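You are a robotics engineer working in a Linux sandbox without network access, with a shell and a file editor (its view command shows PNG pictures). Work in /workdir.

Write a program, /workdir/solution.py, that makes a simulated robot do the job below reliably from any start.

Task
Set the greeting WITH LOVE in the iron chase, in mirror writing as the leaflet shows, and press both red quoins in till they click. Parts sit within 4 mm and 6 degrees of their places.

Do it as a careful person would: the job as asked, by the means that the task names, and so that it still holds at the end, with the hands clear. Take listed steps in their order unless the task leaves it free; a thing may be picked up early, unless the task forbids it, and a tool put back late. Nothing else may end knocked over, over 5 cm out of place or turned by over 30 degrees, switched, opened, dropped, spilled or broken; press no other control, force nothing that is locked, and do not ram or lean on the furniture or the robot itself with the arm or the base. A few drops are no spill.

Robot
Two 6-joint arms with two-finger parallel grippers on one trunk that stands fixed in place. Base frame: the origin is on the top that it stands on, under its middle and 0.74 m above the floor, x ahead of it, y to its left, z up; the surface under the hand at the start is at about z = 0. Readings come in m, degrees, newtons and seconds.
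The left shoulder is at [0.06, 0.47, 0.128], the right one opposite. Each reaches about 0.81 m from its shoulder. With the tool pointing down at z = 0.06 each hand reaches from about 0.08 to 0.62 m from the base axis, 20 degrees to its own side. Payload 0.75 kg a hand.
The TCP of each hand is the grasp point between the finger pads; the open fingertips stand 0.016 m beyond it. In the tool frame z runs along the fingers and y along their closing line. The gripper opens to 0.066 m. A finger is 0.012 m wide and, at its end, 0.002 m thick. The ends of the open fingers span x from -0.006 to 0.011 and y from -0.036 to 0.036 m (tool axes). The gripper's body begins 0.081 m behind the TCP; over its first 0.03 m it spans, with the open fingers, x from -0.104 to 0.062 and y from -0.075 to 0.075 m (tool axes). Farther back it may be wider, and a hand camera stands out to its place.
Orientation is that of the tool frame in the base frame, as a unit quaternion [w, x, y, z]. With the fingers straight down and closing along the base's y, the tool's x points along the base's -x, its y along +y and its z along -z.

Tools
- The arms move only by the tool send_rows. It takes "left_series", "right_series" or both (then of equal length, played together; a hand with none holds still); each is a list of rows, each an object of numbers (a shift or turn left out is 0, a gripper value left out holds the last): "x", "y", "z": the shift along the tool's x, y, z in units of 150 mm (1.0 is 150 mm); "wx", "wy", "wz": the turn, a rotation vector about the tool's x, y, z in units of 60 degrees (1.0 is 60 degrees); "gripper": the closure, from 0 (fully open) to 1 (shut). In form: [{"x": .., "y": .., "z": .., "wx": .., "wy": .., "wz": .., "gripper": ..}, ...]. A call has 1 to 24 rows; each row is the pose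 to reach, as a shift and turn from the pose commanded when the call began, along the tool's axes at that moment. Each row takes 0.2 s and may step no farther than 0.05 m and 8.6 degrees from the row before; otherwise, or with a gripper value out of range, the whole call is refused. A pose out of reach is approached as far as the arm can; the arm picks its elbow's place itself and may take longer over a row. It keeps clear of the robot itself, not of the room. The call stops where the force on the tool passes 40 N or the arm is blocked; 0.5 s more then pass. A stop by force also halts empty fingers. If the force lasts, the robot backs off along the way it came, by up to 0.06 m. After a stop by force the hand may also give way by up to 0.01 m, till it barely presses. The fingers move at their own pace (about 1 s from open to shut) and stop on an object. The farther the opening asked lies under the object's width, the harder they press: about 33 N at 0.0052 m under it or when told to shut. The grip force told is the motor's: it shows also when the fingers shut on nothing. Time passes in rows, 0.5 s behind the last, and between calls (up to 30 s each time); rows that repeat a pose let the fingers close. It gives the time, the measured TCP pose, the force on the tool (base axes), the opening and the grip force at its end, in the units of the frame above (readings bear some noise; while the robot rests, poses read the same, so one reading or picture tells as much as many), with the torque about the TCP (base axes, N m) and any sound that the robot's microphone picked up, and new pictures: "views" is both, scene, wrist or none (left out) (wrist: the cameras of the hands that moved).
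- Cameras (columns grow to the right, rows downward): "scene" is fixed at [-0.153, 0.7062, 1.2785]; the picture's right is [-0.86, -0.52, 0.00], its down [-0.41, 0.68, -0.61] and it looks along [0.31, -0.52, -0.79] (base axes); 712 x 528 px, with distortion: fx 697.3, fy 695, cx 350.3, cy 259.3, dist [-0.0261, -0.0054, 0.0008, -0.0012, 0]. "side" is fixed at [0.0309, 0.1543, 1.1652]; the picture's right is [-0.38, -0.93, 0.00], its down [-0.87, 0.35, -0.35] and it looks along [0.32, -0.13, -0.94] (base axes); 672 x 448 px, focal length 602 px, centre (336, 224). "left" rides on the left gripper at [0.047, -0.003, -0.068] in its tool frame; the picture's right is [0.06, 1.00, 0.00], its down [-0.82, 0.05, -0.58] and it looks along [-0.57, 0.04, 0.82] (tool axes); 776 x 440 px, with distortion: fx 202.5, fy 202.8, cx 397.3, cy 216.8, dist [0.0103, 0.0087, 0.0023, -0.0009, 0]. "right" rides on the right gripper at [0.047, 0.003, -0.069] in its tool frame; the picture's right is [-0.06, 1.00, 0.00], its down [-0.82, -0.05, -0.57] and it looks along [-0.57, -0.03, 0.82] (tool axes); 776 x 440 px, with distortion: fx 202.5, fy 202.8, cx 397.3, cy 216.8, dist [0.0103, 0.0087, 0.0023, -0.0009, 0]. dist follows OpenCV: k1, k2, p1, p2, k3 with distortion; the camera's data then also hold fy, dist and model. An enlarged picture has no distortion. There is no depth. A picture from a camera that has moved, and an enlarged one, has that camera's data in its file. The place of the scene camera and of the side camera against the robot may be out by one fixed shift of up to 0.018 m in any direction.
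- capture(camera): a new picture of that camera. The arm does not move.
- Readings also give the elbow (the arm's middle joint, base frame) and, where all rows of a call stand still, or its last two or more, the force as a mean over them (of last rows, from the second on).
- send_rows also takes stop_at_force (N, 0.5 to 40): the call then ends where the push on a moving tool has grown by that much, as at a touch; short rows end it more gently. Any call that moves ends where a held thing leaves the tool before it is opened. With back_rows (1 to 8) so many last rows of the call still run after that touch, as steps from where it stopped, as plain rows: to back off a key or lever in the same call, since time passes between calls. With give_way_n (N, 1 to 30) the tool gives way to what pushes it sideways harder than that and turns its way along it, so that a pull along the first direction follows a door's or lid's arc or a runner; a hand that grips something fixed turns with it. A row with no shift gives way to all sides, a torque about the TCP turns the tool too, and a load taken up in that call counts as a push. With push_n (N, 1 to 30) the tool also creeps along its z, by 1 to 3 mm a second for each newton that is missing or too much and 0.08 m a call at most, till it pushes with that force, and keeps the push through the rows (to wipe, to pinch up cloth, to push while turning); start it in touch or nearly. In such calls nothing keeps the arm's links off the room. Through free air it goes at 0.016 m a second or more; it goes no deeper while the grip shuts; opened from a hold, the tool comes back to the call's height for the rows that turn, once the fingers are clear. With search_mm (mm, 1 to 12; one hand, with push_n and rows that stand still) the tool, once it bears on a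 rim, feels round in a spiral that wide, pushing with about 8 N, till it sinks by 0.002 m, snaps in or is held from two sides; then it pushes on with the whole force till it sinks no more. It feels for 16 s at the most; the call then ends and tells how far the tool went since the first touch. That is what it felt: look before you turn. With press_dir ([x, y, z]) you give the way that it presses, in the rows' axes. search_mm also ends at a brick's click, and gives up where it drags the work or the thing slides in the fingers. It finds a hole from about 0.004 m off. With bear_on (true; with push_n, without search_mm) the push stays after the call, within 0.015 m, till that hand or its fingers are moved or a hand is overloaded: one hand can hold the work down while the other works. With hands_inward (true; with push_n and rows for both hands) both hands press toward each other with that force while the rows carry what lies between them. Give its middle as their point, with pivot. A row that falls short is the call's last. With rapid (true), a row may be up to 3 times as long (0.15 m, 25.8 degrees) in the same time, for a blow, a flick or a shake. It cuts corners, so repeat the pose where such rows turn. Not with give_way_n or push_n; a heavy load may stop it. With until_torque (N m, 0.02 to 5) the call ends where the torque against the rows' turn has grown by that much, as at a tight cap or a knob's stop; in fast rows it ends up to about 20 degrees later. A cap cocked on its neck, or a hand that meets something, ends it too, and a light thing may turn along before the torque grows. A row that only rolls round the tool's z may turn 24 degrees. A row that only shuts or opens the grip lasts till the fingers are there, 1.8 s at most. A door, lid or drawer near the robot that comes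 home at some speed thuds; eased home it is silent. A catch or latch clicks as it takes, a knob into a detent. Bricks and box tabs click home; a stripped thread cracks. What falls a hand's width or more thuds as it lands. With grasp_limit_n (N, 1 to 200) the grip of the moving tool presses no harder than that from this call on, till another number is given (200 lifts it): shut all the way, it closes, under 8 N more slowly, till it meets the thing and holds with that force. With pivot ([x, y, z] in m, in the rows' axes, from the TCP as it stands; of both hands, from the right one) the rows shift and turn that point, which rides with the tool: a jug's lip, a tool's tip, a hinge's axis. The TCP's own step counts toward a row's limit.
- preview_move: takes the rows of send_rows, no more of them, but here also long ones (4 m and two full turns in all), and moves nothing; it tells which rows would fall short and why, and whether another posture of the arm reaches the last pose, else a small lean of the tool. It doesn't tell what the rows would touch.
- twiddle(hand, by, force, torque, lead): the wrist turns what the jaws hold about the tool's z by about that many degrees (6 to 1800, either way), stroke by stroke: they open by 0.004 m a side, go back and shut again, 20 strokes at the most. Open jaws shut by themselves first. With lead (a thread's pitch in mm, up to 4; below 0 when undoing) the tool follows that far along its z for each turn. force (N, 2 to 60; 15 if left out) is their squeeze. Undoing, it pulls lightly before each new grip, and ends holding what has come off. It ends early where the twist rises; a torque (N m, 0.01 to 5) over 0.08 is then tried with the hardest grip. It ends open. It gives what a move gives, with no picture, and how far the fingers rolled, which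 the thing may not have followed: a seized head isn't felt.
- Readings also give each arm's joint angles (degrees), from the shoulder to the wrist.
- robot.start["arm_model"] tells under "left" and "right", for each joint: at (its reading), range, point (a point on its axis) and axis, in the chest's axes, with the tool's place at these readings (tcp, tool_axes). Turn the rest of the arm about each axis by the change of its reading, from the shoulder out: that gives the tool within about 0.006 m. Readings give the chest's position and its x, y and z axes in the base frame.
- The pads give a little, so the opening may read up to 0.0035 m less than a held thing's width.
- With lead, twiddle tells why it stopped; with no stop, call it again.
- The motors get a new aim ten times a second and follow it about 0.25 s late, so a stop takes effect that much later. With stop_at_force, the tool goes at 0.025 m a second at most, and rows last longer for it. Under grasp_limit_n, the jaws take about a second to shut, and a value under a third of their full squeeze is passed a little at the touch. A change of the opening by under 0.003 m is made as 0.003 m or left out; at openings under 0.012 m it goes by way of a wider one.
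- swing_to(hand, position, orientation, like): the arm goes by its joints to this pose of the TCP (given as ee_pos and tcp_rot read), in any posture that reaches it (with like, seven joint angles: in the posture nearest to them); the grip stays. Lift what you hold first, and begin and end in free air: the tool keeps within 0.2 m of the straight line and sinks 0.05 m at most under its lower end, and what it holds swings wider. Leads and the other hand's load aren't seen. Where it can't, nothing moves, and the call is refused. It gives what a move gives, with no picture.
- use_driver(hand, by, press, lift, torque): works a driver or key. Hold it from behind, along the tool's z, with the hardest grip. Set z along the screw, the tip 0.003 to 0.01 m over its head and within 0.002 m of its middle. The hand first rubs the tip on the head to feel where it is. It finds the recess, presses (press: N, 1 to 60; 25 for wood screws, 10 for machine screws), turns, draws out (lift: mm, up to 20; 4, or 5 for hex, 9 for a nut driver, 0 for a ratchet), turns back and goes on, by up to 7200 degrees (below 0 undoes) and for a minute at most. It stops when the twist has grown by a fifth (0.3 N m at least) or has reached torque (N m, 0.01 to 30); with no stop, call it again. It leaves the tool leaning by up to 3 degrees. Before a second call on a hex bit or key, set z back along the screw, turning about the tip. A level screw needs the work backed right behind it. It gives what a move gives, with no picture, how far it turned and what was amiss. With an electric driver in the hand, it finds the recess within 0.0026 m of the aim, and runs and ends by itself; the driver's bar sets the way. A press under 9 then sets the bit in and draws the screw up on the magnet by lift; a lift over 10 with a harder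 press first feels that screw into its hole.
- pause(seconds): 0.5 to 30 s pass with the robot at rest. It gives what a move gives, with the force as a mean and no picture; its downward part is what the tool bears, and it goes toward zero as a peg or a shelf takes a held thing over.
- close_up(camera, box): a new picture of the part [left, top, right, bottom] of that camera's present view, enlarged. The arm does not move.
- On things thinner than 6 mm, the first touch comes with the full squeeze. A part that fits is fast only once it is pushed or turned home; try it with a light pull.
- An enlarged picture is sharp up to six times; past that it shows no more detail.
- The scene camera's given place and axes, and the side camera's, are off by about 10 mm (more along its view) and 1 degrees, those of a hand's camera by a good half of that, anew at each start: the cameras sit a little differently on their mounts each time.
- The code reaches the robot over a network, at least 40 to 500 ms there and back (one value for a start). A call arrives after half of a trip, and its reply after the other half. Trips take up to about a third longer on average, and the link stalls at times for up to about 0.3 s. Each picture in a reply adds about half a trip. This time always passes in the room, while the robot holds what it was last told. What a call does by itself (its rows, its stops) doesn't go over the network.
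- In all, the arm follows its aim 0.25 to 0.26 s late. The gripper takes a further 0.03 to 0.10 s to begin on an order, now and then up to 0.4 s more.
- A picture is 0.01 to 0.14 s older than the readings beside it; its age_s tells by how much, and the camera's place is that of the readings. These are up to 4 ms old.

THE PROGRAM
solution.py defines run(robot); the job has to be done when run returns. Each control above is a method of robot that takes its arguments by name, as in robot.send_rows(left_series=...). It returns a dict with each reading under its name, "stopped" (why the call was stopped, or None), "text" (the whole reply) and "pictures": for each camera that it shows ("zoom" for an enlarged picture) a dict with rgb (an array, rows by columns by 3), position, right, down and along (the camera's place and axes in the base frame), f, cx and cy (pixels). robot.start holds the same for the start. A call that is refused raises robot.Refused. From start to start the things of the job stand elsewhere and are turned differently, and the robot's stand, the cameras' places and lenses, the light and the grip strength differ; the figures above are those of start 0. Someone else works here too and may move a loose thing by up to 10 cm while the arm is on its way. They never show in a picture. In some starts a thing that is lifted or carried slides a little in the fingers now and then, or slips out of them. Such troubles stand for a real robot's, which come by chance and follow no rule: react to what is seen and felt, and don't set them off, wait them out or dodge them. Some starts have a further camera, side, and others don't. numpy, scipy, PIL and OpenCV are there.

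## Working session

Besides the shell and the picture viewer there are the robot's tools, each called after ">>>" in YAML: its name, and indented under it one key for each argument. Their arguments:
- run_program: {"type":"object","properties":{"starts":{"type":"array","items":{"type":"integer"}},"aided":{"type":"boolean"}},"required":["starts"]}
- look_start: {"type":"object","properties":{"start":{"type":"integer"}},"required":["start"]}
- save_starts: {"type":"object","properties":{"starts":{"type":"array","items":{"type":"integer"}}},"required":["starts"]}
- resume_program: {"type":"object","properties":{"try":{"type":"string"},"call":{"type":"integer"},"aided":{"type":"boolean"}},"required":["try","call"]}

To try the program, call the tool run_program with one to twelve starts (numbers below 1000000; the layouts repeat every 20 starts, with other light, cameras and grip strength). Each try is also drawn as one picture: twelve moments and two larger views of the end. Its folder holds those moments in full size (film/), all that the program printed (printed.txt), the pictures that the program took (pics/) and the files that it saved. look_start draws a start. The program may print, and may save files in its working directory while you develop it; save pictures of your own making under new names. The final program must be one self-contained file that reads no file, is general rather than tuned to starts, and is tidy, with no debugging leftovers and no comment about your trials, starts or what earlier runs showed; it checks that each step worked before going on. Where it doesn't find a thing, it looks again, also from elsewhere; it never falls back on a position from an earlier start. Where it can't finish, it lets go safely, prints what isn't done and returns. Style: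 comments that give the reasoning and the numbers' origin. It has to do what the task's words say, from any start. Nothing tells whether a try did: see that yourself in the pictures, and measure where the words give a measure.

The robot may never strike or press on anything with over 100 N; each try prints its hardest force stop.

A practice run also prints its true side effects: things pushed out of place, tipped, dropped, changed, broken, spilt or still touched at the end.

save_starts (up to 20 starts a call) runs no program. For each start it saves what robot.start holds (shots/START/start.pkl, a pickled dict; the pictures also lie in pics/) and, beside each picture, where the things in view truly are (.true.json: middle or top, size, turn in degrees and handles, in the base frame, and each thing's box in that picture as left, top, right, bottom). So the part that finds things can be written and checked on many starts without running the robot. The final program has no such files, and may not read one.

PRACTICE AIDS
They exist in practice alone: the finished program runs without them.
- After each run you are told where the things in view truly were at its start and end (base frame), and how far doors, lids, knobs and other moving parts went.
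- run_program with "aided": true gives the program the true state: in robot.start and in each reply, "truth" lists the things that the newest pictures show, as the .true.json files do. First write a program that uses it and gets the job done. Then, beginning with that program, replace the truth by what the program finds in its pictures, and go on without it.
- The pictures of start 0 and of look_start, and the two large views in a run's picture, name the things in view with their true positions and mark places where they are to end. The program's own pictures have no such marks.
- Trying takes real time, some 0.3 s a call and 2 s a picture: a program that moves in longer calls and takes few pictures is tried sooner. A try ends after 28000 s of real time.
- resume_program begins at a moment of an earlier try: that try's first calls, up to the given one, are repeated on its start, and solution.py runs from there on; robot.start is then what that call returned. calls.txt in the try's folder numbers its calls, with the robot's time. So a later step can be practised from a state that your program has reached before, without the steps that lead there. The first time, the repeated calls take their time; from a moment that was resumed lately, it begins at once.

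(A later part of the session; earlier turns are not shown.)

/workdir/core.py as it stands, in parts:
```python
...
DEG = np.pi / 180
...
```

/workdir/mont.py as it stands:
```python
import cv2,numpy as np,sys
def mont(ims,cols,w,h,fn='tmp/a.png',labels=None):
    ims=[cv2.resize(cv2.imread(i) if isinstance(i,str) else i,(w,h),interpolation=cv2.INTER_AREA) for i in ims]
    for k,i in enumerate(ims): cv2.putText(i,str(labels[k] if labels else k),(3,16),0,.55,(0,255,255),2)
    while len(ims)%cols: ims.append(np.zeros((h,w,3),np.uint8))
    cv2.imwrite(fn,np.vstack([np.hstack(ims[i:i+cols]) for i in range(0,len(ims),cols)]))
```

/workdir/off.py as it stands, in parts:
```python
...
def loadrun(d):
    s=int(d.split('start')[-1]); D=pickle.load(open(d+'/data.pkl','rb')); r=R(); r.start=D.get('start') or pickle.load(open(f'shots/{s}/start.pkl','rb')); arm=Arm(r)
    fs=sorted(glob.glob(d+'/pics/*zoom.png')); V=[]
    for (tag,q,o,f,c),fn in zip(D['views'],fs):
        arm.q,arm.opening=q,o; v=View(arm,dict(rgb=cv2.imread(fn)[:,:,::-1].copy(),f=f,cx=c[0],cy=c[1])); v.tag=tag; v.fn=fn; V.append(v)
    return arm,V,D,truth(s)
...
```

```bash
cd /workdir; cat src/p5_find.py src/dev_data.py off.py
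```

```text
# ---------------------------------------------------------------- finding things

def edge_hits(view, mask, shape, frame, reach):
    """Search across each visible model edge, up to `reach` mm, for the edge in the picture."""
    to_camera = inv(view.camera()) @ frame
    edges = shape.edges
    facing = (unit(inv(to_camera)[:3, 3] - edges[:, :3]) * edges[:, 6:9]).sum(1)
    pixels = view.pixels(apply(to_camera, edges[:, :3]))
    column, row = np.clip(pixels, 0, (view.width - 1, view.height - 1)).astype(int).T
    use = (facing > edges[:, 12]) & (facing <= edges[:, 13]) & (mask[row, column] > 0)
    if reach > 1.5:         # far from the answer, only edges with a colour cue can be trusted
        use &= edges[:, 9:12].any(1)
    if use.sum() < 4:
        return None
    edges, pixels = edges[use], pixels[use]
    points, cue = edges[:, :3], edges[:, 9:12]
    along, outward = (view.pixels(apply(to_camera, points + 0.1 * edges[:, k:k + 3])) - pixels for k in (3, 6))
    normal = unit(along)[:, ::-1] * (1, -1)
    normal *= np.sign((normal * outward).sum(1, keepdims=True))
    scale = np.median(apply(to_camera, points)[:, 2]) / view.f      # mm a pixel
    radius = max(2.0, reach / scale)
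    stride = max(0.5, radius / 16)
    steps = np.arange(-int(radius / stride) - 1, int(radius / stride) + 2) * stride
    lines = pixels[:, None] + steps[:, None] * normal[:, None]
    colours = np.mean([view.sample(view.rgb, lines + k * unit(along)[:, None]) for k in (-2, 0, 2)], 0)
    slope = np.gradient(colours, axis=1)
    fall = -(np.gradient(np.log(colours + 4), axis=1) * cue[:, None]).sum(2)
    if reach > 1.5:
        strength, least, plenty = fall / stride, 0.015, 0.06
    else:
        strength, least, plenty = norm(slope, axis=2) / stride * (fall >= 0), 1.2, 8.0
    before, at, after = strength[:, :-2], strength[:, 1:-1], strength[:, 2:]
    # Among clear edges the nearest wins.
    merit = ((at >= before) & (at > after) & (at > least)) * at / (at + plenty)
    best = (merit * np.exp(-0.5 * (steps[1:-1] / radius) ** 2)).argmax(1)
    pick = np.arange(len(best)), best
    offset = steps[1:-1][best] + stride * 0.5 * (before - after)[pick] / ((before - 2 * at + after)[pick] - 1e-9)
    found = merit[pick] > 0
    target = (pixels * normal).sum(1) + offset
    return points[found], normal[found], target[found], scale, len(points)


def fit(views, shape, start, doubt, reaches, covers=()):
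    """Move a thing's pose until its edges lie on those in the views.

    `doubt` is how far `start` may be out, in the thing's own axes. Returns the pose, the
    share of its visible edges that were met, and the information matrix of the result.
    """
    frame, share = start, 0.0
    prior = information = np.diag(1 / np.array(doubt, float) ** 2)
    masks = [view.clear(covers) for view in views]
    for reach in reaches:
        hits = [(view, inv(view.camera()), edge_hits(view, mask, shape, frame, reach))
                for view, mask in zip(views, masks)]
        for _ in range(3):
            information, pull = prior.copy(), -prior @ twist_of(inv(start) @ frame)
            met = sought = 0
            for view, from_base, hit in hits:
                if hit is None:
                    continue
                points, normal, target, scale, count = hit
                to_camera = from_base @ frame
                seen = apply(to_camera, points)
                miss = (target - (view.pixels(seen) * normal).sum(1)) * scale
                across = np.c_[normal, -(normal * seen[:, :2]).sum(1) / seen[:, 2]]
                across = across @ to_camera[:3, :3] * (view.f * scale / seen[:, 2:])
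                slope = np.c_[across, np.cross(points, across)]
                noise = 0.15 + 0.6 * scale      # the model's own error, and the pixels'
                weight = 1 / (1 + (miss / max(reach / 4, 0.7 * noise)) ** 2) / (2 * noise) ** 2
                information += slope.T * weight @ slope
                pull += slope.T * weight @ miss
                met, sought = met + (np.abs(miss) < noise).sum(), sought + count
            frame = frame @ twist(np.linalg.solve(information, pull))
            share = met / max(sought, 30)
    return frame, share, information


def overhead(view, height, step, window):
    """The view laid flat on a level plane: its colours' logs, their mask, each cell's place."""
    xs, ys = (np.arange(low, high, step) for low, high in zip(*window))
    places = np.stack([*np.meshgrid(xs, ys), np.full((len(ys), len(xs)), height)], -1)
    seen = apply(inv(view.camera()), places)
    pixels = view.pixels(seen)
    valid = (view.sample(view.clear(), pixels) > 0) & (seen[..., 2] > 1)
    blur = 0.4 * step * view.f / np.median(seen[valid][:, 2]) if valid.any() else 1
    return np.log(view.sample(cv2.GaussianBlur(view.rgb, (0, 0), blur), pixels) + np.float32(4)), valid, places


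def around(place, distance):
    return place[:2] - distance, place[:2] + distance


def turned_grid(radius, step, yaw):
    """The cells of a square patch, in the axes of a thing that is turned by yaw."""
    ticks = np.arange(-int(radius / step), int(radius / step) + 1) * step
    return np.stack(np.meshgrid(ticks, ticks), -1) @ turn(yaw * Z)[:2, :2]


def peaks(score, least, apart):
    """Cells that are the best within `apart` cells, best first."""
    best = cv2.dilate(score, np.ones((2 * apart + 1,) * 2, np.uint8))
    cells = np.argwhere((score >= best) & (score > least))
    return [tuple(cell) for cell in cells[np.argsort(-score[tuple(cells.T)])]]


def slab_guesses(view, shape, warmth, height, window):
    """(score, pose) where a rectangle of the shape's size and this warmth stands out."""
    step = min(shape.size[1] / 8, 5)
    logs, valid, places = overhead(view, height, step, window)
    evidence = (2 * np.exp(-((view.warmth(logs) - warmth) / 0.13) ** 2) - 1) * valid
    yaws = np.arange(0, 180, 4) * DEG
    scores = []
    for yaw in yaws:
        beyond = (np.abs(turned_grid(130, step, yaw)) - shape.high[:2]).max(2)
        inside, ring = beyond < 0, (beyond > 3) & (beyond < 14)
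        scores.append(cv2.filter2D(evidence, -1, inside / inside.sum() - 0.5 * ring / ring.sum(),
                                   borderType=cv2.BORDER_CONSTANT))
    score, best = np.max(scores, 0), np.argmax(scores, 0)
    return [(score[cell], pose(places[cell] - shape.size * Z, turn(yaws[best[cell]] * Z)))
            for cell in peaks(score, 0.4, 12)[:2]]


def fit_block(view, block, guess, doubt=(6, 6, 8, 0.25, 0.25, 0.3)):
    """(score, pose) of a block near the guess. Real ones score over 0.85, others under 0.75."""
    frame, share, _ = fit([view], block, guess, doubt, (3, 2, 1.6, 1, 0.6))
    face = np.stack(np.meshgrid(np.arange(block.low[0] + 1, block.high[0] - 0.9, 0.7),
                                np.arange(-16, 16.1, 0.7)), -1)
    pixels = view.pixels(apply(inv(view.camera()) @ frame, np.dstack([face, face[..., 0] * 0 + 22])))
    shown = view.sample(view.clear(), pixels) > 0
    ink, logs = block.ink_at(face)[shown], np.log(view.sample(view.rgb, pixels)[shown] + 4.0)
    if shown.mean() < 0.7 or ink.max() < 0.9:
        return 0.0, frame
    likeness = np.corrcoef(ink, logs @ block.cue + 1e-6 * ink)[0, 1]
    off_colour = [abs(np.median(view.warmth(logs[part])) - warmth) - 0.11
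                  for part, warmth in ((ink < 0.15, WOOD_WARMTH), (ink > 0.85, block.warmth))]
    return likeness - 0.5 * max(0, 0.8 - share) - 0.8 * np.maximum(off_colour, 0).sum(), frame


class SignFinder:
    """Finds blocks by correlating a flattened view with every sign at every 10 degrees."""
    STEP, RADIUS = 1.6, 24

    def __init__(self):
        self.kinds, signs, faces = [], [], []
        for block in BLOCKS.values():
            for yaw in np.arange(0, 180 if block.symmetric else 360, 10) * DEG:
                cells = turned_grid(self.RADIUS, self.STEP, yaw)
                face = (np.abs(cells) < block.high[:2] - 0.5).all(2)
                ink = block.ink_at(cells)
                self.kinds.append((block, yaw))
                signs.append(unit(((ink - ink[face].mean()) * face).ravel()))
                faces.append(face.ravel() / np.sqrt(face.sum()))
        self.signs, self.faces = np.array(signs, np.float32).T, np.array(faces, np.float32).T

    def find(self, view, height, window):
        """(score, pose, block) of each block whose top is near this height."""
        logs, valid, places = overhead(view, height, self.STEP, window)
        dark = -(logs[..., 1] + logs[..., 2]) / 2       # all signs are dark in green and blue
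        dark -= dark.mean()
        mean = cv2.blur(dark, (15, 15))
        lively = cv2.blur(dark ** 2, (15, 15)) - mean ** 2 > 0.09 ** 2
        lively &= cv2.blur(np.float32(logs @ ORANGE > 0.15), (19, 19)) > 0.12     # wood is near
        lively &= cv2.blur(np.float32(valid), (19, 19)) > 0.85
        half = int(self.RADIUS / self.STEP)
        patches = np.lib.stride_tricks.sliding_window_view(np.pad(dark, half, 'edge'), (2 * half + 1,) * 2)
        score = np.zeros(dark.shape, np.float32)
        cells = np.argwhere(lively)
        for batch in np.array_split(cells, len(cells) // 3000 + 1):
            if len(batch):
                score[tuple(batch.T)] = self.correlate(patches[tuple(batch.T)]).max(1)
        found = []
        for cell in peaks(score, 0.5, 7)[:25]:
            near = cells[np.abs(cells - cell).max(1) <= 4]
            scores = self.correlate(patches[tuple(near.T)])
            tried = []
            for k in np.argsort(-scores.max(0)):
                block, yaw = self.kinds[k]
                if len(tried) == 4 or scores[:, k].max() < score[cell] - 0.2:
                    break
                if any(block is other and abs(wrapped(yaw - angle)) < 25 * DEG for _, _, other, angle in tried):
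                    continue
                guess = pose(places[tuple(near[scores[:, k].argmax()])] - 22 * Z, turn(yaw * Z))
                tried.append((*fit_block(view, block, guess), block, yaw))
            found.append(max(tried, key=lambda entry: entry[0])[:3])
        return [entry for entry in found if entry[0] > 0.79]

    def correlate(self, patches):
        patches = patches.reshape(len(patches), -1)
        # The small constant keeps plain surfaces from scoring on their grain.
        return patches @ self.signs / np.sqrt(patches ** 2 @ self.faces ** 2 * (self.faces > 0).sum(0)
                                              - (patches @ self.faces) ** 2 + 1.0)


def redness(view, logs):
    return np.clip((view.warmth(logs) - 0.85) / 0.35, 0, 1).astype(np.float32)


def red_spots(view, window):
    """Middles of the patches that are red enough to be part of a quoin."""
    logs, valid, places = overhead(view, 25, 1.0, window)
    red = (redness(view, logs) > 0.15) & valid
    count, labels = cv2.connectedComponents(cv2.morphologyEx(np.uint8(red), cv2.MORPH_CLOSE, np.ones((9, 9))))
    spots = [places[labels == k] for k in range(1, count)]
    return [(spot.min(0) + spot.max(0)) / 2 for spot in spots if 10 < len(spot) < 2500]


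def fit_quoin(view, spot, ground):
    """(score, pose) of a quoin near the spot, upright or fallen over, by what shows red of it.

    Lying on a plate it shows only a thin red border, which is missing along its foot.
    """
    step, level = 0.7, ground + 20
    eye = view.camera()[:3, 3]
    spot = eye + (spot - eye) * (level - eye[2]) / (spot[2] - eye[2])
    logs, valid, places = overhead(view, level, step, around(spot, 44))
    seen = redness(view, logs) * valid
    body = corners((-9, -16.5, 0), (9, 16.5, 19))
    plate = np.array([(x, y, z) for x, z in ((9, 0), (9, 18), (11, 18), (11, 4)) for y in (-15, 15)], float)
    half, best = 42, (0.0, None)

    def paint(canvas, points, value):
        flat = eye + (points - eye) * (level - eye[2]) / (points[:, 2:] - eye[2])
        cells = ((flat - spot)[:, :2] / step + half) * 8
        cv2.fillConvexPoly(canvas, cv2.convexHull(np.round(cells).astype(np.int32)), value, cv2.LINE_AA, 3)

    for attitude, height, sweep in ((0 * X, 19, 180), (90 * DEG * Y, 22, 360), (90 * DEG * X, 33, 360)):
        for yaw in np.arange(0, sweep, 6) * DEG:
            frame = pose((*spot[:2], ground + height / 2), turn(yaw * Z) @ turn(attitude)) @ pose(-QUOIN.middle)
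            red, whole = np.zeros((2, 2 * half + 1, 2 * half + 1), np.uint8)
            paint(red, apply(frame, body), 255)
            paint(whole, apply(frame, QUOIN.corners), 1)
            for side in (-1, 1):
                if apply(inv(frame), eye)[0] * side > 9:
                    paint(red, apply(frame, plate * (side, 1, 1)), 0)
            red = cv2.GaussianBlur(np.float32(red), (0, 0), 0.8)
            whole = cv2.dilate(whole, np.ones((11, 11), np.uint8)).astype(np.float32)
            energy = cv2.matchTemplate(seen ** 2, whole, cv2.TM_CCORR) + 1
            score = cv2.matchTemplate(seen, red / norm(red), cv2.TM_CCORR) / np.sqrt(energy)
            row, column = np.unravel_index(score.argmax(), score.shape)
            if score.max() > best[0]:
                best = score.max(), pose(places[row + half, column + half] - spot) @ frame
    return best


def calibrate(arm, sightings, chase):
    """Fit the arm's errors so that all sightings show one chase, lying level on the mat.

    A sighting is (posture, chase in the camera's axes, its information). Returns the chase.
    """
    # Expected sizes of the errors. A waist offset would only turn the whole scene.
    doubt = np.r_[np.array([0.01, 1, 1, 4, 3, 4]) * DEG, 4, 4, 7, [0.6 * DEG] * 3,
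                  np.array([0.001, 0.05, 0.1, 0.3, 0.4, 0.001]) * DEG, [0.5 * DEG] * 2, 1]
    # Readings are rounded, so no sighting counts as better than 0.25 mm and 0.1 degrees.
    floor = np.diag([0.25] * 3 + [0.1 * DEG] * 3) ** 2
    whiten = [np.linalg.cholesky(inv(inv(information) + floor)).T for _, _, information in sightings]

    def level(values):
        return pose((*values[21:23], MAT_TOP), turn(values[23] * Z))

    def misses(values):
        arm.errors = values[:21]
        view = [white @ twist_of(inv(arm.tool(q) @ arm.mount() @ seen) @ level(values))
                for (q, seen, _), white in zip(sightings, whiten)]
        return np.r_[np.concatenate(view), values[:21] / doubt]

    start = np.r_[arm.errors, chase[:2, 3], yaw_of(chase)]
    result = least_squares(misses, start, x_scale=np.r_[doubt, 5, 5, 0.05], loss='soft_l1', f_scale=2)
    arm.errors = result.x[:21]
    arm.residual = result.fun
    return level(result.x)


import pickle
def run(robot):
    arm=Arm(robot); out=[]
    st=robot.start
    p=np.array(st['left_ee_pos'])
    if p[1]<.3:
        w,x,y,z=st['left_tcp_rot']; R=Rotation.from_quat([x,y,z,w]).as_matrix(); d=R.T@(np.array([.33,.47,.28])-p)/.15
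        robot.send_rows(left_series=[dict(zip('xyz',(d*i/16).tolist())) for i in range(1,17)])
    arm.resync()
    def keep(tag,v): out.append((tag,v.q,v.opening,v.f,v.centre))
    for r,b in ((210,35),(360,60),(510,55),(640,52),(500,8),(360,12),(230,-10)):
        pt=arm.shoulder*[1,1,0]+[r*np.cos(b*DEG),r*np.sin(b*DEG),25]
        arm.move(viewpoint(arm,pt,340)); keep('survey',photograph(arm))
    ch=[t for t in st['truth'] if t['name']=='iron chase']
    if not ch: ch=[t for t in robot.capture(camera='scene')['truth'] if t['name']=='iron chase']
    C=pose(np.array(ch[0]['centre'])*[1000,1000,0]+[0,0,9],turn(ch[0]['yaw']*DEG*Z))
    for dist,spin,lean,side in ((260,0,0,0),(200,50,22,0),(190,100,0,24),(200,150,-18,0),(170,90,0,0),(200,20,0,-24),(190,-40,-20,10),(170,-90,0,0),(200,-100,24,-14),(210,-150,0,18)):
        arm.move(viewpoint(arm,C[:3,3]+[0,0,10],dist,spin*DEG,lean*DEG,side*DEG))
        keep('cal',photograph(arm,apply(C,corners((-101,-60,0),(101,60,16))),16))
    rng=np.random.default_rng(1); rep=[]
    for k in range(8):
        g=pose(C[:3,3]+rng.uniform(-1,1,3)*[40,70,5]+[0,0,85],turn(rng.choice([90,-90])*DEG*Z)@DOWN)
        if arm.solve(g) is None: continue
        arm.move(g); e=[]
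        for i in range(4):
            m=twist_of(inv(g)@arm.tool()); e.append(np.r_[apply(inv(g)@arm.tool(),(0,0,16))-(0,0,16),m[3:]/DEG]); arm.trim(g,tries=1,within=.2)
        a=arm.tool(); arm.take(robot.pause(seconds=3)); e.append(twist_of(inv(a)@arm.tool())/np.r_[1,1,1,[DEG]*3])
        g2=g@pose((0,0,10)); arm.move(g2,pace=3); m=twist_of(inv(g2)@arm.tool()); e.append(np.r_[apply(inv(g2)@arm.tool(),(0,0,16))-(0,0,16),m[3:]/DEG])
        rep.append(e)
    for o in (66,34,0):
        arm.set_opening(o); keep('finger',photograph(arm,apply(arm.tool(),corners((-10,-40,0),(12,40,16)))))
    pickle.dump(dict(views=out,log=arm.log,rep=rep,friction=arm.friction),open('data.pkl','wb'))
import pickle,glob,json,sys,time
from core import *
from mont import mont
np.set_printoptions(suppress=True,precision=2,linewidth=170)
U=np.r_[1,1,1,[DEG]*3]
class R: pass
def truth(s):
    T={}
    for f in glob.glob(f'shots/{s%20}/pics/*.true.json'):
        for th in json.load(open(f))['things']: T[(th['name'],tuple(th['centre']))]=th
    return list(T.values())
def loadrun(d):
    s=int(d.split('start')[-1]); D=pickle.load(open(d+'/data.pkl','rb')); r=R(); r.start=D.get('start') or pickle.load(open(f'shots/{s}/start.pkl','rb')); arm=Arm(r)
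    fs=sorted(glob.glob(d+'/pics/*zoom.png')); V=[]
    for (tag,q,o,f,c),fn in zip(D['views'],fs):
        arm.q,arm.opening=q,o; v=View(arm,dict(rgb=cv2.imread(fn)[:,:,::-1].copy(),f=f,cx=c[0],cy=c[1])); v.tag=tag; v.fn=fn; V.append(v)
    return arm,V,D,truth(s)
def draw(v,shape,frame,im=None,col=(0,255,255)):
    im=v.rgb[:,:,::-1].copy() if im is None else im
    M=inv(v.camera())@frame; e=shape.edges; fc=(unit(inv(M)[:3,3]-e[:,:3])*e[:,6:9]).sum(1); e=e[(fc>e[:,12])&(fc<=e[:,13])]
    for p in v.pixels(apply(M,e[:,:3])):
        if np.abs(p).max()<3000: cv2.circle(im,tuple((p*16).astype(int)),14,col,-1,cv2.LINE_AA,4)
    return im
WIN=(np.array([20,-680]),np.array([660,200]))
def matlevel(V):
    o=np.concatenate([(np.log(v.rgb[::4,::4]+4.)@WARM).ravel() for v in V]); return np.median(o[o<-.25])
def calib(arm,V,verbose=True):
    S=[v for v in V if v.tag=='survey']; m=arm.mat_tint=matlevel(S); G=[]
    for v in S:
        for sc,g in slab_guesses(v,CHASE,IRON_WARMTH,22,WIN): G.append((sc,v,g))
    G.sort(key=lambda e:-e[0]); res=[]
    for sc,v,g in G[:3]:
        for fl in (0,np.pi):
            f,sh,H=fit([v],CHASE,g@pose(rotation=turn(fl*Z)),(20,20,15,.08,.08,.15),(10,6,3,1.4,.8)); res.append((sh,sc,v,f,H))
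    if verbose: print('mat',m,[(round(r[0],2),round(r[1],2)) for r in res])
    sh,sc,v,C,H=max(res,key=lambda r:r[0]); si=[(v.q,inv(v.camera())@C,H)]; ims=[]
    C=calibrate(arm,si,C)
    for v in V:
        if v.tag!='cal': continue
        f,sh,H=fit([v],CHASE,C,(15,15,10,.06,.06,.1),(16,10,6,3,1.4,.8,.5)); ims.append(draw(v,CHASE,f))
        if verbose: print(round(sh,2),twist_of(inv(C)@f)/U)
        if sh>.4: si.append((v.q,inv(v.camera())@f,H)); C=calibrate(arm,si,C)
    return C,m,si,ims
```

View /workdir/start0/pics/000_scene.png

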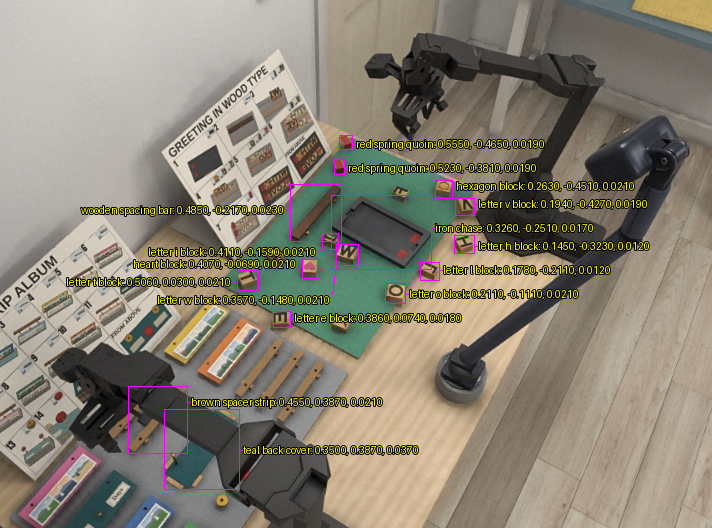

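```bash
cd /workdir; cat summ.py mont.py; python summ.py | head -c 14000; ls runs runs/010_start0 runs/010_start0/pics
```

```text
import json,pickle,glob,numpy as np
for s in range(20):
    st=pickle.load(open(f'shots/{s}/start.pkl','rb'))
    T={}
    for c in ['scene','side','left','right']:
        try: t=json.load(open(f'shots/{s}/pics/000_{c}.true.json'))['things']
        except Exception as e: continue
        for th in t: T[(th['name'],tuple(th['centre']))]=th
    print('=====',s,list(st['pictures']),'L',st['left_ee_pos'],'R',st['right_ee_pos'],st['chest position'], 'scene',st['pictures']['scene']['position'], 'side',st['pictures']['side']['position'] if 'side' in st['pictures'] else None)
    for k,th in T.items():
        print('   %-22s'%th['name'],th['centre'],th['size'],th['yaw'],th['tilt'],th['foot_top_z'], {a:b for a,b in th.items() if a not in ('name','centre','size','yaw','tilt','foot_top_z','box')} or '')
import cv2,numpy as np,sys
def mont(ims,cols,w,h,fn='tmp/a.png',labels=None):
    ims=[cv2.resize(cv2.imread(i) if isinstance(i,str) else i,(w,h),interpolation=cv2.INTER_AREA) for i in ims]
    for k,i in enumerate(ims): cv2.putText(i,str(labels[k] if labels else k),(3,16),0,.55,(0,255,255),2)
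    while len(ims)%cols: ims.append(np.zeros((h,w,3),np.uint8))
    cv2.imwrite(fn,np.vstack([np.hstack(ims[i:i+cols]) for i in range(0,len(ims),cols)]))
===== 0 ['scene', 'right', 'left', 'side'] L [0.395, 0.4687, 0.2021] R [0.2878, -0.3043, 0.3189] [0.0001, -0.0, 0.128] scene [-0.153   0.7062  1.2785] side [0.0309 0.1543 1.1652]
   iron chase             [0.326, -0.251, 0.017] [0.202, 0.121, 0.016] -4.0 0 [0.009, 0.025] 
   wooden spacing bar     [0.485, -0.217, 0.023] [0.189, 0.024, 0.011] -90.0 0 [0.017, 0.028] 
   letter o block         [0.211, -0.111, 0.021] [0.036, 0.034, 0.023] 20.0 0 [0.009, 0.032] 
   letter t block         [0.506, 0.03, 0.021] [0.029, 0.034, 0.023] 148.0 0 [0.009, 0.032] 
   heart block            [0.407, -0.069, 0.021] [0.03, 0.034, 0.023] 27.0 0 [0.009, 0.032] 
   letter w block         [0.357, -0.148, 0.021] [0.04, 0.034, 0.023] -167.0 0 [0.009, 0.032] 
   letter e block         [0.386, 0.074, 0.018] [0.027, 0.034, 0.023] -57.0 21 [0.0, 0.036] 
   letter v block         [0.194, -0.427, 0.019] [0.033, 0.034, 0.023] 52.0 20 [0.0, 0.038] 
   letter h block         [0.145, -0.323, 0.012] [0.031, 0.034, 0.023] -39.0 0 [0.0, 0.023] 
   letter l block         [0.178, -0.211, 0.012] [0.024, 0.034, 0.023] -88.0 0 [0.0, 0.023] 
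   hexagon block          [0.263, -0.451, 0.021] [0.034, 0.034, 0.023] -75.0 0 [0.009, 0.032] 
   letter i block         [0.411, -0.159, 0.021] [0.016, 0.034, 0.023] 96.0 0 [0.009, 0.032] 
   red spring quoin       [0.523, -0.381, 0.019] [0.022, 0.033, 0.019] 44.0 0 [0.009, 0.028] 
   red spring quoin       [0.555, -0.465, 0.019] [0.022, 0.033, 0.019] -123.0 0 [0.009, 0.028] 
   brown spacer strip     [0.455, 0.387, 0.021] [0.15, 0.016, 0.004] -90.0 0 [0.019, 0.023] 
   teal back cover        [0.35, 0.387, 0.037] [0.15, 0.056, 0.055] -90.0 0 [0.009, 0.064] 
===== 1 ['scene', 'right', 'left', 'side'] L [0.2876, 0.0075, 0.2164] R [0.349, -0.3871, 0.2759] [-0.0, -0.0, 0.128] scene [ 0.0488 -1.1718  0.925 ] side [ 0.0465 -0.3341  1.027 ]
   iron chase             [0.35, -0.217, 0.017] [0.202, 0.121, 0.016] -90.0 0 [0.009, 0.025] 
   wooden spacing bar     [0.485, -0.217, 0.023] [0.189, 0.024, 0.011] -90.0 0 [0.017, 0.028] 
   letter o block         [0.207, -0.133, 0.021] [0.036, 0.034, 0.023] 70.0 0 [0.009, 0.032] 
   letter t block         [0.531, -0.216, 0.021] [0.029, 0.034, 0.023] -30.0 0 [0.009, 0.032] 
   heart block            [0.355, 0.05, 0.021] [0.03, 0.034, 0.023] -116.0 0 [0.009, 0.032] 
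   letter w block         [0.5, 0.019, 0.021] [0.04, 0.034, 0.023] 34.0 0 [0.009, 0.032] 
   letter e block         [0.289, -0.046, 0.021] [0.027, 0.034, 0.023] -170.0 0 [0.009, 0.032] 
   letter v block         [0.23, -0.332, 0.021] [0.033, 0.034, 0.023] 129.0 0 [0.009, 0.032] 
   letter h block         [0.436, -0.364, 0.021] [0.031, 0.034, 0.023] -108.0 0 [0.009, 0.032] 
   letter l block         [0.208, -0.219, 0.021] [0.024, 0.034, 0.023] 65.0 0 [0.009, 0.032] 
   hexagon block          [0.57, -0.486, 0.018] [0.034, 0.034, 0.023] -69.0 18 [0.0, 0.036] 
   letter i block         [0.32, -0.453, 0.021] [0.016, 0.034, 0.023] 80.0 0 [0.009, 0.032] 
   red spring quoin       [0.535, -0.146, 0.019] [0.022, 0.033, 0.019] -83.0 0 [0.009, 0.028] 
   red spring quoin       [0.209, -0.421, 0.019] [0.022, 0.033, 0.019] 2.0 0 [0.009, 0.028] 
   letter k block         [0.27, 0.018, 0.021] [0.028, 0.034, 0.023] -85.0 0 [0.009, 0.032] 
   letter f block         [0.344, -0.377, 0.021] [0.026, 0.034, 0.023] -88.0 0 [0.009, 0.032] 
===== 2 ['scene', 'right', 'left', 'side'] L [0.3961, 0.4686, 0.2829] R [0.3199, -0.475, 0.29] [-0.0002, -0.0001, 0.1282] scene [0.0044 0.715  0.8306] side [0.0613 0.1182 1.1677]
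   iron chase             [0.35, -0.217, 0.017] [0.202, 0.121, 0.016] -90.0 0 [0.009, 0.025] 
   wooden spacing bar     [0.485, -0.217, 0.023] [0.189, 0.024, 0.011] -90.0 0 [0.017, 0.028] 
   letter o block         [0.307, -0.076, 0.021] [0.036, 0.034, 0.023] -55.0 0 [0.009, 0.032] 
   letter t block         [0.258, -0.142, 0.021] [0.029, 0.034, 0.023] -81.0 0 [0.009, 0.032] 
   heart block            [0.368, 0.082, 0.016] [0.03, 0.034, 0.023] 98.0 20 [0.0, 0.032] 
   letter w block         [0.535, -0.22, 0.021] [0.04, 0.034, 0.023] -161.0 0 [0.009, 0.032] 
   letter e block         [0.223, -0.033, 0.021] [0.027, 0.034, 0.023] 180.0 0 [0.009, 0.032] 
   letter v block         [0.25, -0.334, 0.021] [0.033, 0.034, 0.023] 18.0 0 [0.009, 0.032] 
   letter h block         [0.187, -0.188, 0.017] [0.031, 0.034, 0.023] 99.0 18 [0.0, 0.034] 
   letter l block         [0.295, -0.394, 0.021] [0.024, 0.034, 0.023] -144.0 0 [0.009, 0.032] 
   hexagon block          [0.435, -0.486, 0.021] [0.034, 0.034, 0.023] 172.0 0 [0.009, 0.032] 
   letter i block         [0.586, -0.479, 0.012] [0.016, 0.034, 0.023] 169.0 0 [0.0, 0.023] 
   red spring quoin       [0.478, -0.403, 0.019] [0.022, 0.033, 0.019] -80.0 0 [0.009, 0.028] 
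   red spring quoin       [0.527, -0.479, 0.019] [0.022, 0.033, 0.019] -13.0 0 [0.009, 0.028] 
   brown spacer strip     [0.455, 0.387, 0.021] [0.15, 0.016, 0.004] -90.0 0 [0.019, 0.023] 
   teal front cover       [0.428, 0.582, 0.024] [0.15, 0.056, 0.01] -90.0 0 [0.019, 0.029] 
===== 3 ['scene', 'right', 'left', 'side'] L [0.395, 0.4686, 0.2019] R [0.3268, -0.3735, 0.3082] [-0.0002, -0.0001, 0.1281] scene [-0.3967  0.9109  1.4761] side [0.0024 0.1991 1.0988]
   iron chase             [0.327, -0.211, 0.017] [0.202, 0.121, 0.016] -89.0 0 [0.009, 0.025] 
   wooden spacing bar     [0.462, -0.208, 0.023] [0.189, 0.024, 0.011] -89.0 0 [0.017, 0.028] 
   letter o block         [0.453, 0.066, 0.021] [0.036, 0.034, 0.023] 85.0 0 [0.009, 0.032] 
   letter t block         [0.407, -0.363, 0.021] [0.029, 0.034, 0.023] -49.0 0 [0.009, 0.032] 
   heart block            [0.157, -0.102, 0.017] [0.03, 0.034, 0.023] -49.0 13 [0.0, 0.033] 
   letter w block         [0.185, -0.014, 0.021] [0.04, 0.034, 0.023] 13.0 0 [0.009, 0.032] 
   letter e block         [0.477, 0.012, 0.021] [0.027, 0.034, 0.023] 155.0 0 [0.009, 0.032] 
   letter v block         [0.201, -0.175, 0.021] [0.033, 0.034, 0.023] -160.0 0 [0.009, 0.032] 
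   letter h block         [0.306, -0.486, 0.021] [0.031, 0.034, 0.023] 47.0 0 [0.009, 0.032] 
   letter l block         [0.233, -0.275, 0.021] [0.024, 0.034, 0.023] 151.0 0 [0.009, 0.032] 
   hexagon block          [0.505, -0.219, 0.021] [0.034, 0.034, 0.023] 4.0 0 [0.009, 0.032] 
   letter i block         [0.195, -0.404, 0.021] [0.016, 0.034, 0.023] 20.0 0 [0.009, 0.032] 
   red spring quoin       [0.268, -0.351, 0.019] [0.022, 0.033, 0.019] -103.0 0 [0.009, 0.028] 
   red spring quoin       [0.473, -0.481, 0.019] [0.022, 0.033, 0.019] -134.0 0 [0.009, 0.028] 
   brown spacer strip     [0.455, 0.387, 0.021] [0.15, 0.016, 0.004] -90.0 0 [0.019, 0.023] 
   teal back cover        [0.35, 0.387, 0.037] [0.15, 0.056, 0.055] -90.0 0 [0.009, 0.064] 
===== 4 ['scene', 'right', 'left', 'side'] L [0.3943, 0.4685, 0.2018] R [0.2984, -0.2941, 0.3242] [0.0001, 0.0, 0.1281] scene [-0.317   0.7998  0.9844] side [0.1846 0.0608 1.1096]
   iron chase             [0.35, -0.217, 0.017] [0.202, 0.121, 0.016] -90.0 0 [0.009, 0.025] 
   wooden spacing bar     [0.485, -0.217, 0.023] [0.189, 0.024, 0.011] -90.0 0 [0.017, 0.028] 
   letter o block         [0.146, -0.178, 0.012] [0.036, 0.034, 0.023] -111.0 0 [0.0, 0.023] 
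   letter t block         [0.498, 0.064, 0.021] [0.029, 0.034, 0.023] 59.0 0 [0.009, 0.032] 
   heart block            [0.395, 0.028, 0.021] [0.03, 0.034, 0.023] -174.0 0 [0.009, 0.032] 
   letter w block         [0.241, -0.234, 0.021] [0.04, 0.034, 0.023] -163.0 0 [0.009, 0.032] 
   letter e block         [0.419, -0.066, 0.021] [0.027, 0.034, 0.023] -77.0 0 [0.009, 0.032] 
   letter v block         [0.205, -0.092, 0.021] [0.033, 0.034, 0.023] 136.0 0 [0.009, 0.032] 
   letter h block         [0.183, -0.428, 0.016] [0.031, 0.034, 0.023] 8.0 20 [0.0, 0.032] 
   letter l block         [0.216, -0.331, 0.021] [0.024, 0.034, 0.023] 56.0 0 [0.009, 0.032] 
   hexagon block          [0.279, -0.439, 0.021] [0.034, 0.034, 0.023] 45.0 0 [0.009, 0.032] 
   letter i block         [0.434, -0.354, 0.021] [0.016, 0.034, 0.023] -157.0 0 [0.009, 0.032] 
   red spring quoin       [0.478, -0.395, 0.019] [0.022, 0.033, 0.019] -163.0 0 [0.009, 0.028] 
   red spring quoin       [0.187, -0.477, 0.015] [0.022, 0.033, 0.019] 82.0 19 [0.0, 0.03] 
   brown spacer strip     [0.455, 0.387, 0.021] [0.15, 0.016, 0.004] -90.0 0 [0.019, 0.023] 
   teal back cover        [0.35, 0.387, 0.037] [0.15, 0.056, 0.055] -90.0 0 [0.009, 0.064] 
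===== 5 ['scene', 'right', 'left', 'side'] L [0.3946, 0.4701, 0.2017] R [0.325, -0.397, 0.3436] [-0.0001, -0.0001, 0.1279] scene [-0.064   0.489   0.9283] side [-0.1739 -0.2246  1.3748]
   iron chase             [0.35, -0.217, 0.017] [0.202, 0.121, 0.016] -90.0 0 [0.009, 0.025] 
   wooden spacing bar     [0.485, -0.217, 0.023] [0.189, 0.024, 0.011] -90.0 0 [0.017, 0.028] 
   letter o block         [0.231, -0.072, 0.021] [0.036, 0.034, 0.023] 79.0 0 [0.009, 0.032] 
   letter t block         [0.41, -0.004, 0.021] [0.029, 0.034, 0.023] -47.0 0 [0.009, 0.032] 
   heart block            [0.292, 0.081, 0.017] [0.03, 0.034, 0.023] 80.0 22 [0.0, 0.033] 
   letter w block         [0.164, -0.231, 0.012] [0.04, 0.034, 0.023] 94.0 0 [0.0, 0.023] 
   letter e block         [0.491, -0.003, 0.021] [0.027, 0.034, 0.023] 142.0 0 [0.009, 0.032] 
   letter v block         [0.178, -0.34, 0.016] [0.033, 0.034, 0.023] 127.0 12 [0.0, 0.033] 
   letter h block         [0.441, -0.333, 0.021] [0.031, 0.034, 0.023] 2.0 0 [0.009, 0.032] 
   letter l block         [0.27, -0.383, 0.021] [0.024, 0.034, 0.023] -46.0 0 [0.009, 0.032] 
   hexagon block          [0.234, -0.161, 0.021] [0.034, 0.034, 0.023] -49.0 0 [0.009, 0.032] 
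   letter i block         [0.44, -0.221, 0.021] [0.016, 0.034, 0.023] -169.0 0 [0.009, 0.032] 
   red spring quoin       [0.185, -0.409, 0.014] [0.022, 0.033, 0.019] -54.0 17 [0.0, 0.029] 
   red spring quoin       [0.499, -0.417, 0.019] [0.022, 0.033, 0.019] 138.0 0 [0.009, 0.028] 
   brown spacer strip     [0.455, 0.387, 0.021] [0.15, 0.016, 0.004] -90.0 0 [0.019, 0.023] 
   teal back cover        [0.35, 0.387, 0.037] [0.15, 0.056, 0.055] -90.0 0 [0.009, 0.064] 
===== 6 ['scene', 'right', 'left', 'side'] L [0.2872, -0.0072, 0.2158] R [0.3084, -0.3983, 0.258] [0.0002, 0.0001, 0.1279] scene [ 0.0056 -1.2852  0.8387] side [-0.0108 -0.4578  0.9784]
   iron chase             [0.35, -0.317, 0.017] [0.202, 0.121, 0.016] -90.0 0 [0.009, 0.025] 
   wooden spacing bar     [0.485, -0.317, 0.023] [0.189, 0.024, 0.011] -90.0 0 [0.017, 0.028] 
   letter o block         [0.134, -0.219, 0.012] [0.036, 0.034, 0.023] -77.0 0 [0.0, 0.023] 
   letter t block         [0.312, -0.024, 0.018] [0.029, 0.034, 0.023] -58.0 19 [0.0, 0.036] 
   heart block            [0.177, -0.106, 0.012] [0.03, 0.034, 0.023] -163.0 0 [0.0, 0.023] 
   letter w block         [0.359, -0.123, 0.021] [0.04, 0.034, 0.023] 131.0 0 [0.009, 0.032] 
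   letter e block         [0.524, -0.08, 0.021] [0.027, 0.034, 0.023] 17.0 0 [0.009, 0.032] 
   letter v block         [0.418, -0.502, 0.021] [0.033, 0.034, 0.023] 100.0 0 [0.009, 0.032] 
   letter h block         [0.189, -0.597, 0.017] [0.031, 0.034, 0.023] -74.0 23 [0.0, 0.035] 
   letter l block         [0.239, -0.348, 0.021] [0.024, 0.034, 0.023] -8.0 0 [0.009, 0.032] 
   hexagon block          [0.232, -0.271, 0.021] [0.034, 0.034, 0.023] -106.0 0 [0.009, 0.032] 
   letter i block         [0.268, -0.524, 0.021] [0.016, 0.034, 0.023] 120.0 0 [0.009, 0.032] 
   red spring quoin       [0.22, -0.398, 0.019] [0.022, 0.033, 0.019] -179.0 0 [0.009, 0.028] 
   red spring quoin       [0.536, -0.589, 0.019] [0.022, 0.033, 0.019] 25.0 0 [0.009, 0.028] 
   letter k block         [0.27, -0.082, 0.021] [0.028, 0.034, 0.023] -85.0 0 [0.009, 0.032] 
   brown spacer strip     [0.305, 0.092, 0.021] [0.15, 0.016, 0.004] -90.0 0 [0.019, 0.023] 
===== 7 ['scene', 'right', 'left', 'side'] L [0.2879, -0.0027, 0.2164] R [0.295, -0.3384, 0.2639] [0.0, 0.0, 0.1278] scene [-0.0041  0.2306  0.7843] side [ 0.0087 -0.4255  1.2838]
   iron chase             [0.35, -0.217, 0.017] [0.202, 0.121, 0.016] -90.0 0 [0.009, 0.025] 
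   wooden spacing bar     [0.485, -0.217, 0.023] [0.189, 0.024, 0.011] -90.0 0 [0.017, 0.028] 
   letter o block         [0.393, -0.049, 0.021] [0.036, 0.034, 0.023] 122.0 0 [0.009, 0.032] 
   letter t block         [0.441, -0.189, 0.021] [0.029, 0.034, 0.023] 91.0 0 [0.009, 0.032] 
   heart block            [0.212, 0.018, 0.021] [0.03, 0.034, 0.023] -90.0 0 [0.009, 0.032] 
   letter w block         [0.215, -0.221, 0.021] [0.04, 0.034, 0.023] -47.0 0 [0.009, 0.032] 
   letter e block         [0.497, 0.044, 0.021] [0.027, 0.034, 0.023] -162.0 0 [0.009, 0.032] 
   letter v block         [0.21, -0.124, 0.021] [0.033, 0.034, 0.023] -176.0 0 [0.009, 0.032] 
   letter h block         [0.243, -0.477, 0.021] [0.031, 0.034, 0.023] 153.0 0 [0.009, 0.032] 
   letter l block         [0.237, -0.279, 0.021] [0.024, 0.034, 0.023] 170.0 0 [0.009, 0.032] 
   hexagon block          [0.348, -0.464, 0.021] [0.034, 0.034, 0.023] -97.0 0 [0.009, 0.032] 
   letter i block         [0.499, -0.354, 0.021] [0.016, 0.034, 0.023] 81.0 0 [0.009, 0.032] 
   red spring quoin       [0.247, -0.354, 0.019] [0.022, 0.033, 0.019] -38.0 0 [0.009, 0.028] 
   red spring quoin       [0.172, -0.408, 0.011] [0.022, 0.033, 0.019] -28.0 90 [0.0, 0.022] 
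   letter k block         [0.27, 0.018, 0.021] [0.028, 0.034, 0.023] -85.0 0 [0.009, 0.032] 
   letter f block         [0.344, -0.377, 0.021] [0.026, 0.034, 0.023] -88.0 0 [0.009, 0.032] 
===== 8 ['scene', 'right', 'left', 'side'] L [0.3955, 0.4704, 0.257] R [0.3067, -0.3503, 0.2642] [-0.0001, 0.0001, 0.128] scene [-0.1323  0.5971  0.8295] side [-0.1247  0.051   1.0787]
   iron chase             [0.35, -0.217, 0.017] [0.202, 0.121, 0.016] -90.0 0 [0.009, 0.025] 
   wooden spacing bar     [0.485, -0.217, 0.023] [0.189, 0.024, 0.011] -90.0 0 [0.017, 0.028] 
   letter o block         [0.237, -0.173, 0.021] [0.036, 0.034, 0.023] 173.0 0 [0.009, 0.032] 
   letter t block         [0.256, -0.096, 0.runs:
002_start7
003_start13
004_start16
005_start16
005_start2
005_start9
006_start16
007_start13
007_start2
008_start13
009_start7
010_start0
010_start17
010_start7

runs/010_start0:
cal.pkl
calls.txt
data.pkl
film
film.png
pics
printed.txt
solution.py

runs/010_start0/pics:
000_left.json
000_left.png
000_right.json
000_right.png
000_scene.json
000_scene.png
000_side.json
000_side.png
003_zoom.json
003_zoom.png
006_zoom.json
006_zoom.png
008_zoom.json
008_zoom.png
011_zoom.json
011_zoom.png
013_zoom.json
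013_zoom.png
016_zoom.json
016_zoom.png
018_zoom.json
018_zoom.png
021_zoom.json
021_zoom.png
023_zoom.json
023_zoom.png
026_zoom.json
026_zoom.png
028_zoom.json
028_zoom.png
031_zoom.json
031_zoom.png
033_zoom.json
033_zoom.png
036_zoom.json
036_zoom.png
038_zoom.json
038_zoom.png
041_zoom.json
041_zoom.png
043_zoom.json
043_zoom.png
123_zoom.json
123_zoom.png
125_zoom.json
125_zoom.png
127_zoom.json
127_zoom.pngTraceback (most recent call last):
  File "/workdir/summ.py", line 11, in <module>
    print('   %-22s'%th['name'],th['centre'],th['size'],th['yaw'],th['tilt'],th['foot_top_z'], {a:b for a,b in th.items() if a not in ('name','centre','size','yaw','tilt','foot_top_z','box')} or '')
    ~~~~~^^^^^^^^^^^^^^^^^^^^^^^^^^^^^^^^^^^^^^^^^^^^^^^^^^^^^^^^^^^^^^^^^^^^^^^^^^^^^^^^^^^^^^^^^^^^^^^^^^^^^^^^^^^^^^^^^^^^^^^^^^^^^^^^^^^^^^^^^^^^^^^^^^^^^^^^^^^^^^^^^^^^^^^^^^^^^^^^^^^^^^^^^^^^^
BrokenPipeError: [Errno 32] Broken pipe
```

```bash
cd /workdir; python - <<'E'
from off import *
arm,V,D,T=loadrun('runs/010_start7')
print(arm.limits/DEG,arm.upper,arm.fore,arm.hand,arm.shoulder,arm.crank/DEG)
print(V[0].rgb.shape,V[0].f,V[0].centre)
mont([v.fn for v in V[:7]]+['runs/010_start7/pics/000_scene.png'],3,600,340)
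E
cat runs/010_start7/calls.txt | head -20; grep -h -o "click.\{0,60\}" -r runs/*/calls.txt | head
```

```text
[[-175.  175.]
 [-104.   70.]
 [   2.  178.]
 [-175.  175.]
 [-105.  126.]
 [-175.  175.]] 305.9078619453904 299.9372767763287 199.82827627740775 [  60.  -470.   127.8] 11.232287354634773
(443, 776, 3) 400.9 [401.4 423.2]
1 3.8 s send_rows
2 4.9 s swing_to
3 7.3 s send_rows
4 7.4 s close_up
5 10.0 s send_rows
6 10.2 s close_up
7 12.2 s send_rows
8 12.3 s close_up
9 14.2 s send_rows
10 14.3 s close_up
11 18.4 s send_rows
12 18.5 s close_up
13 20.5 s send_rows
14 20.6 s close_up
15 23.3 s send_rows
16 23.4 s close_up
17 27.3 s send_rows
18 27.4 s close_up
19 30.5 s send_rows
20 30.6 s close_up
```

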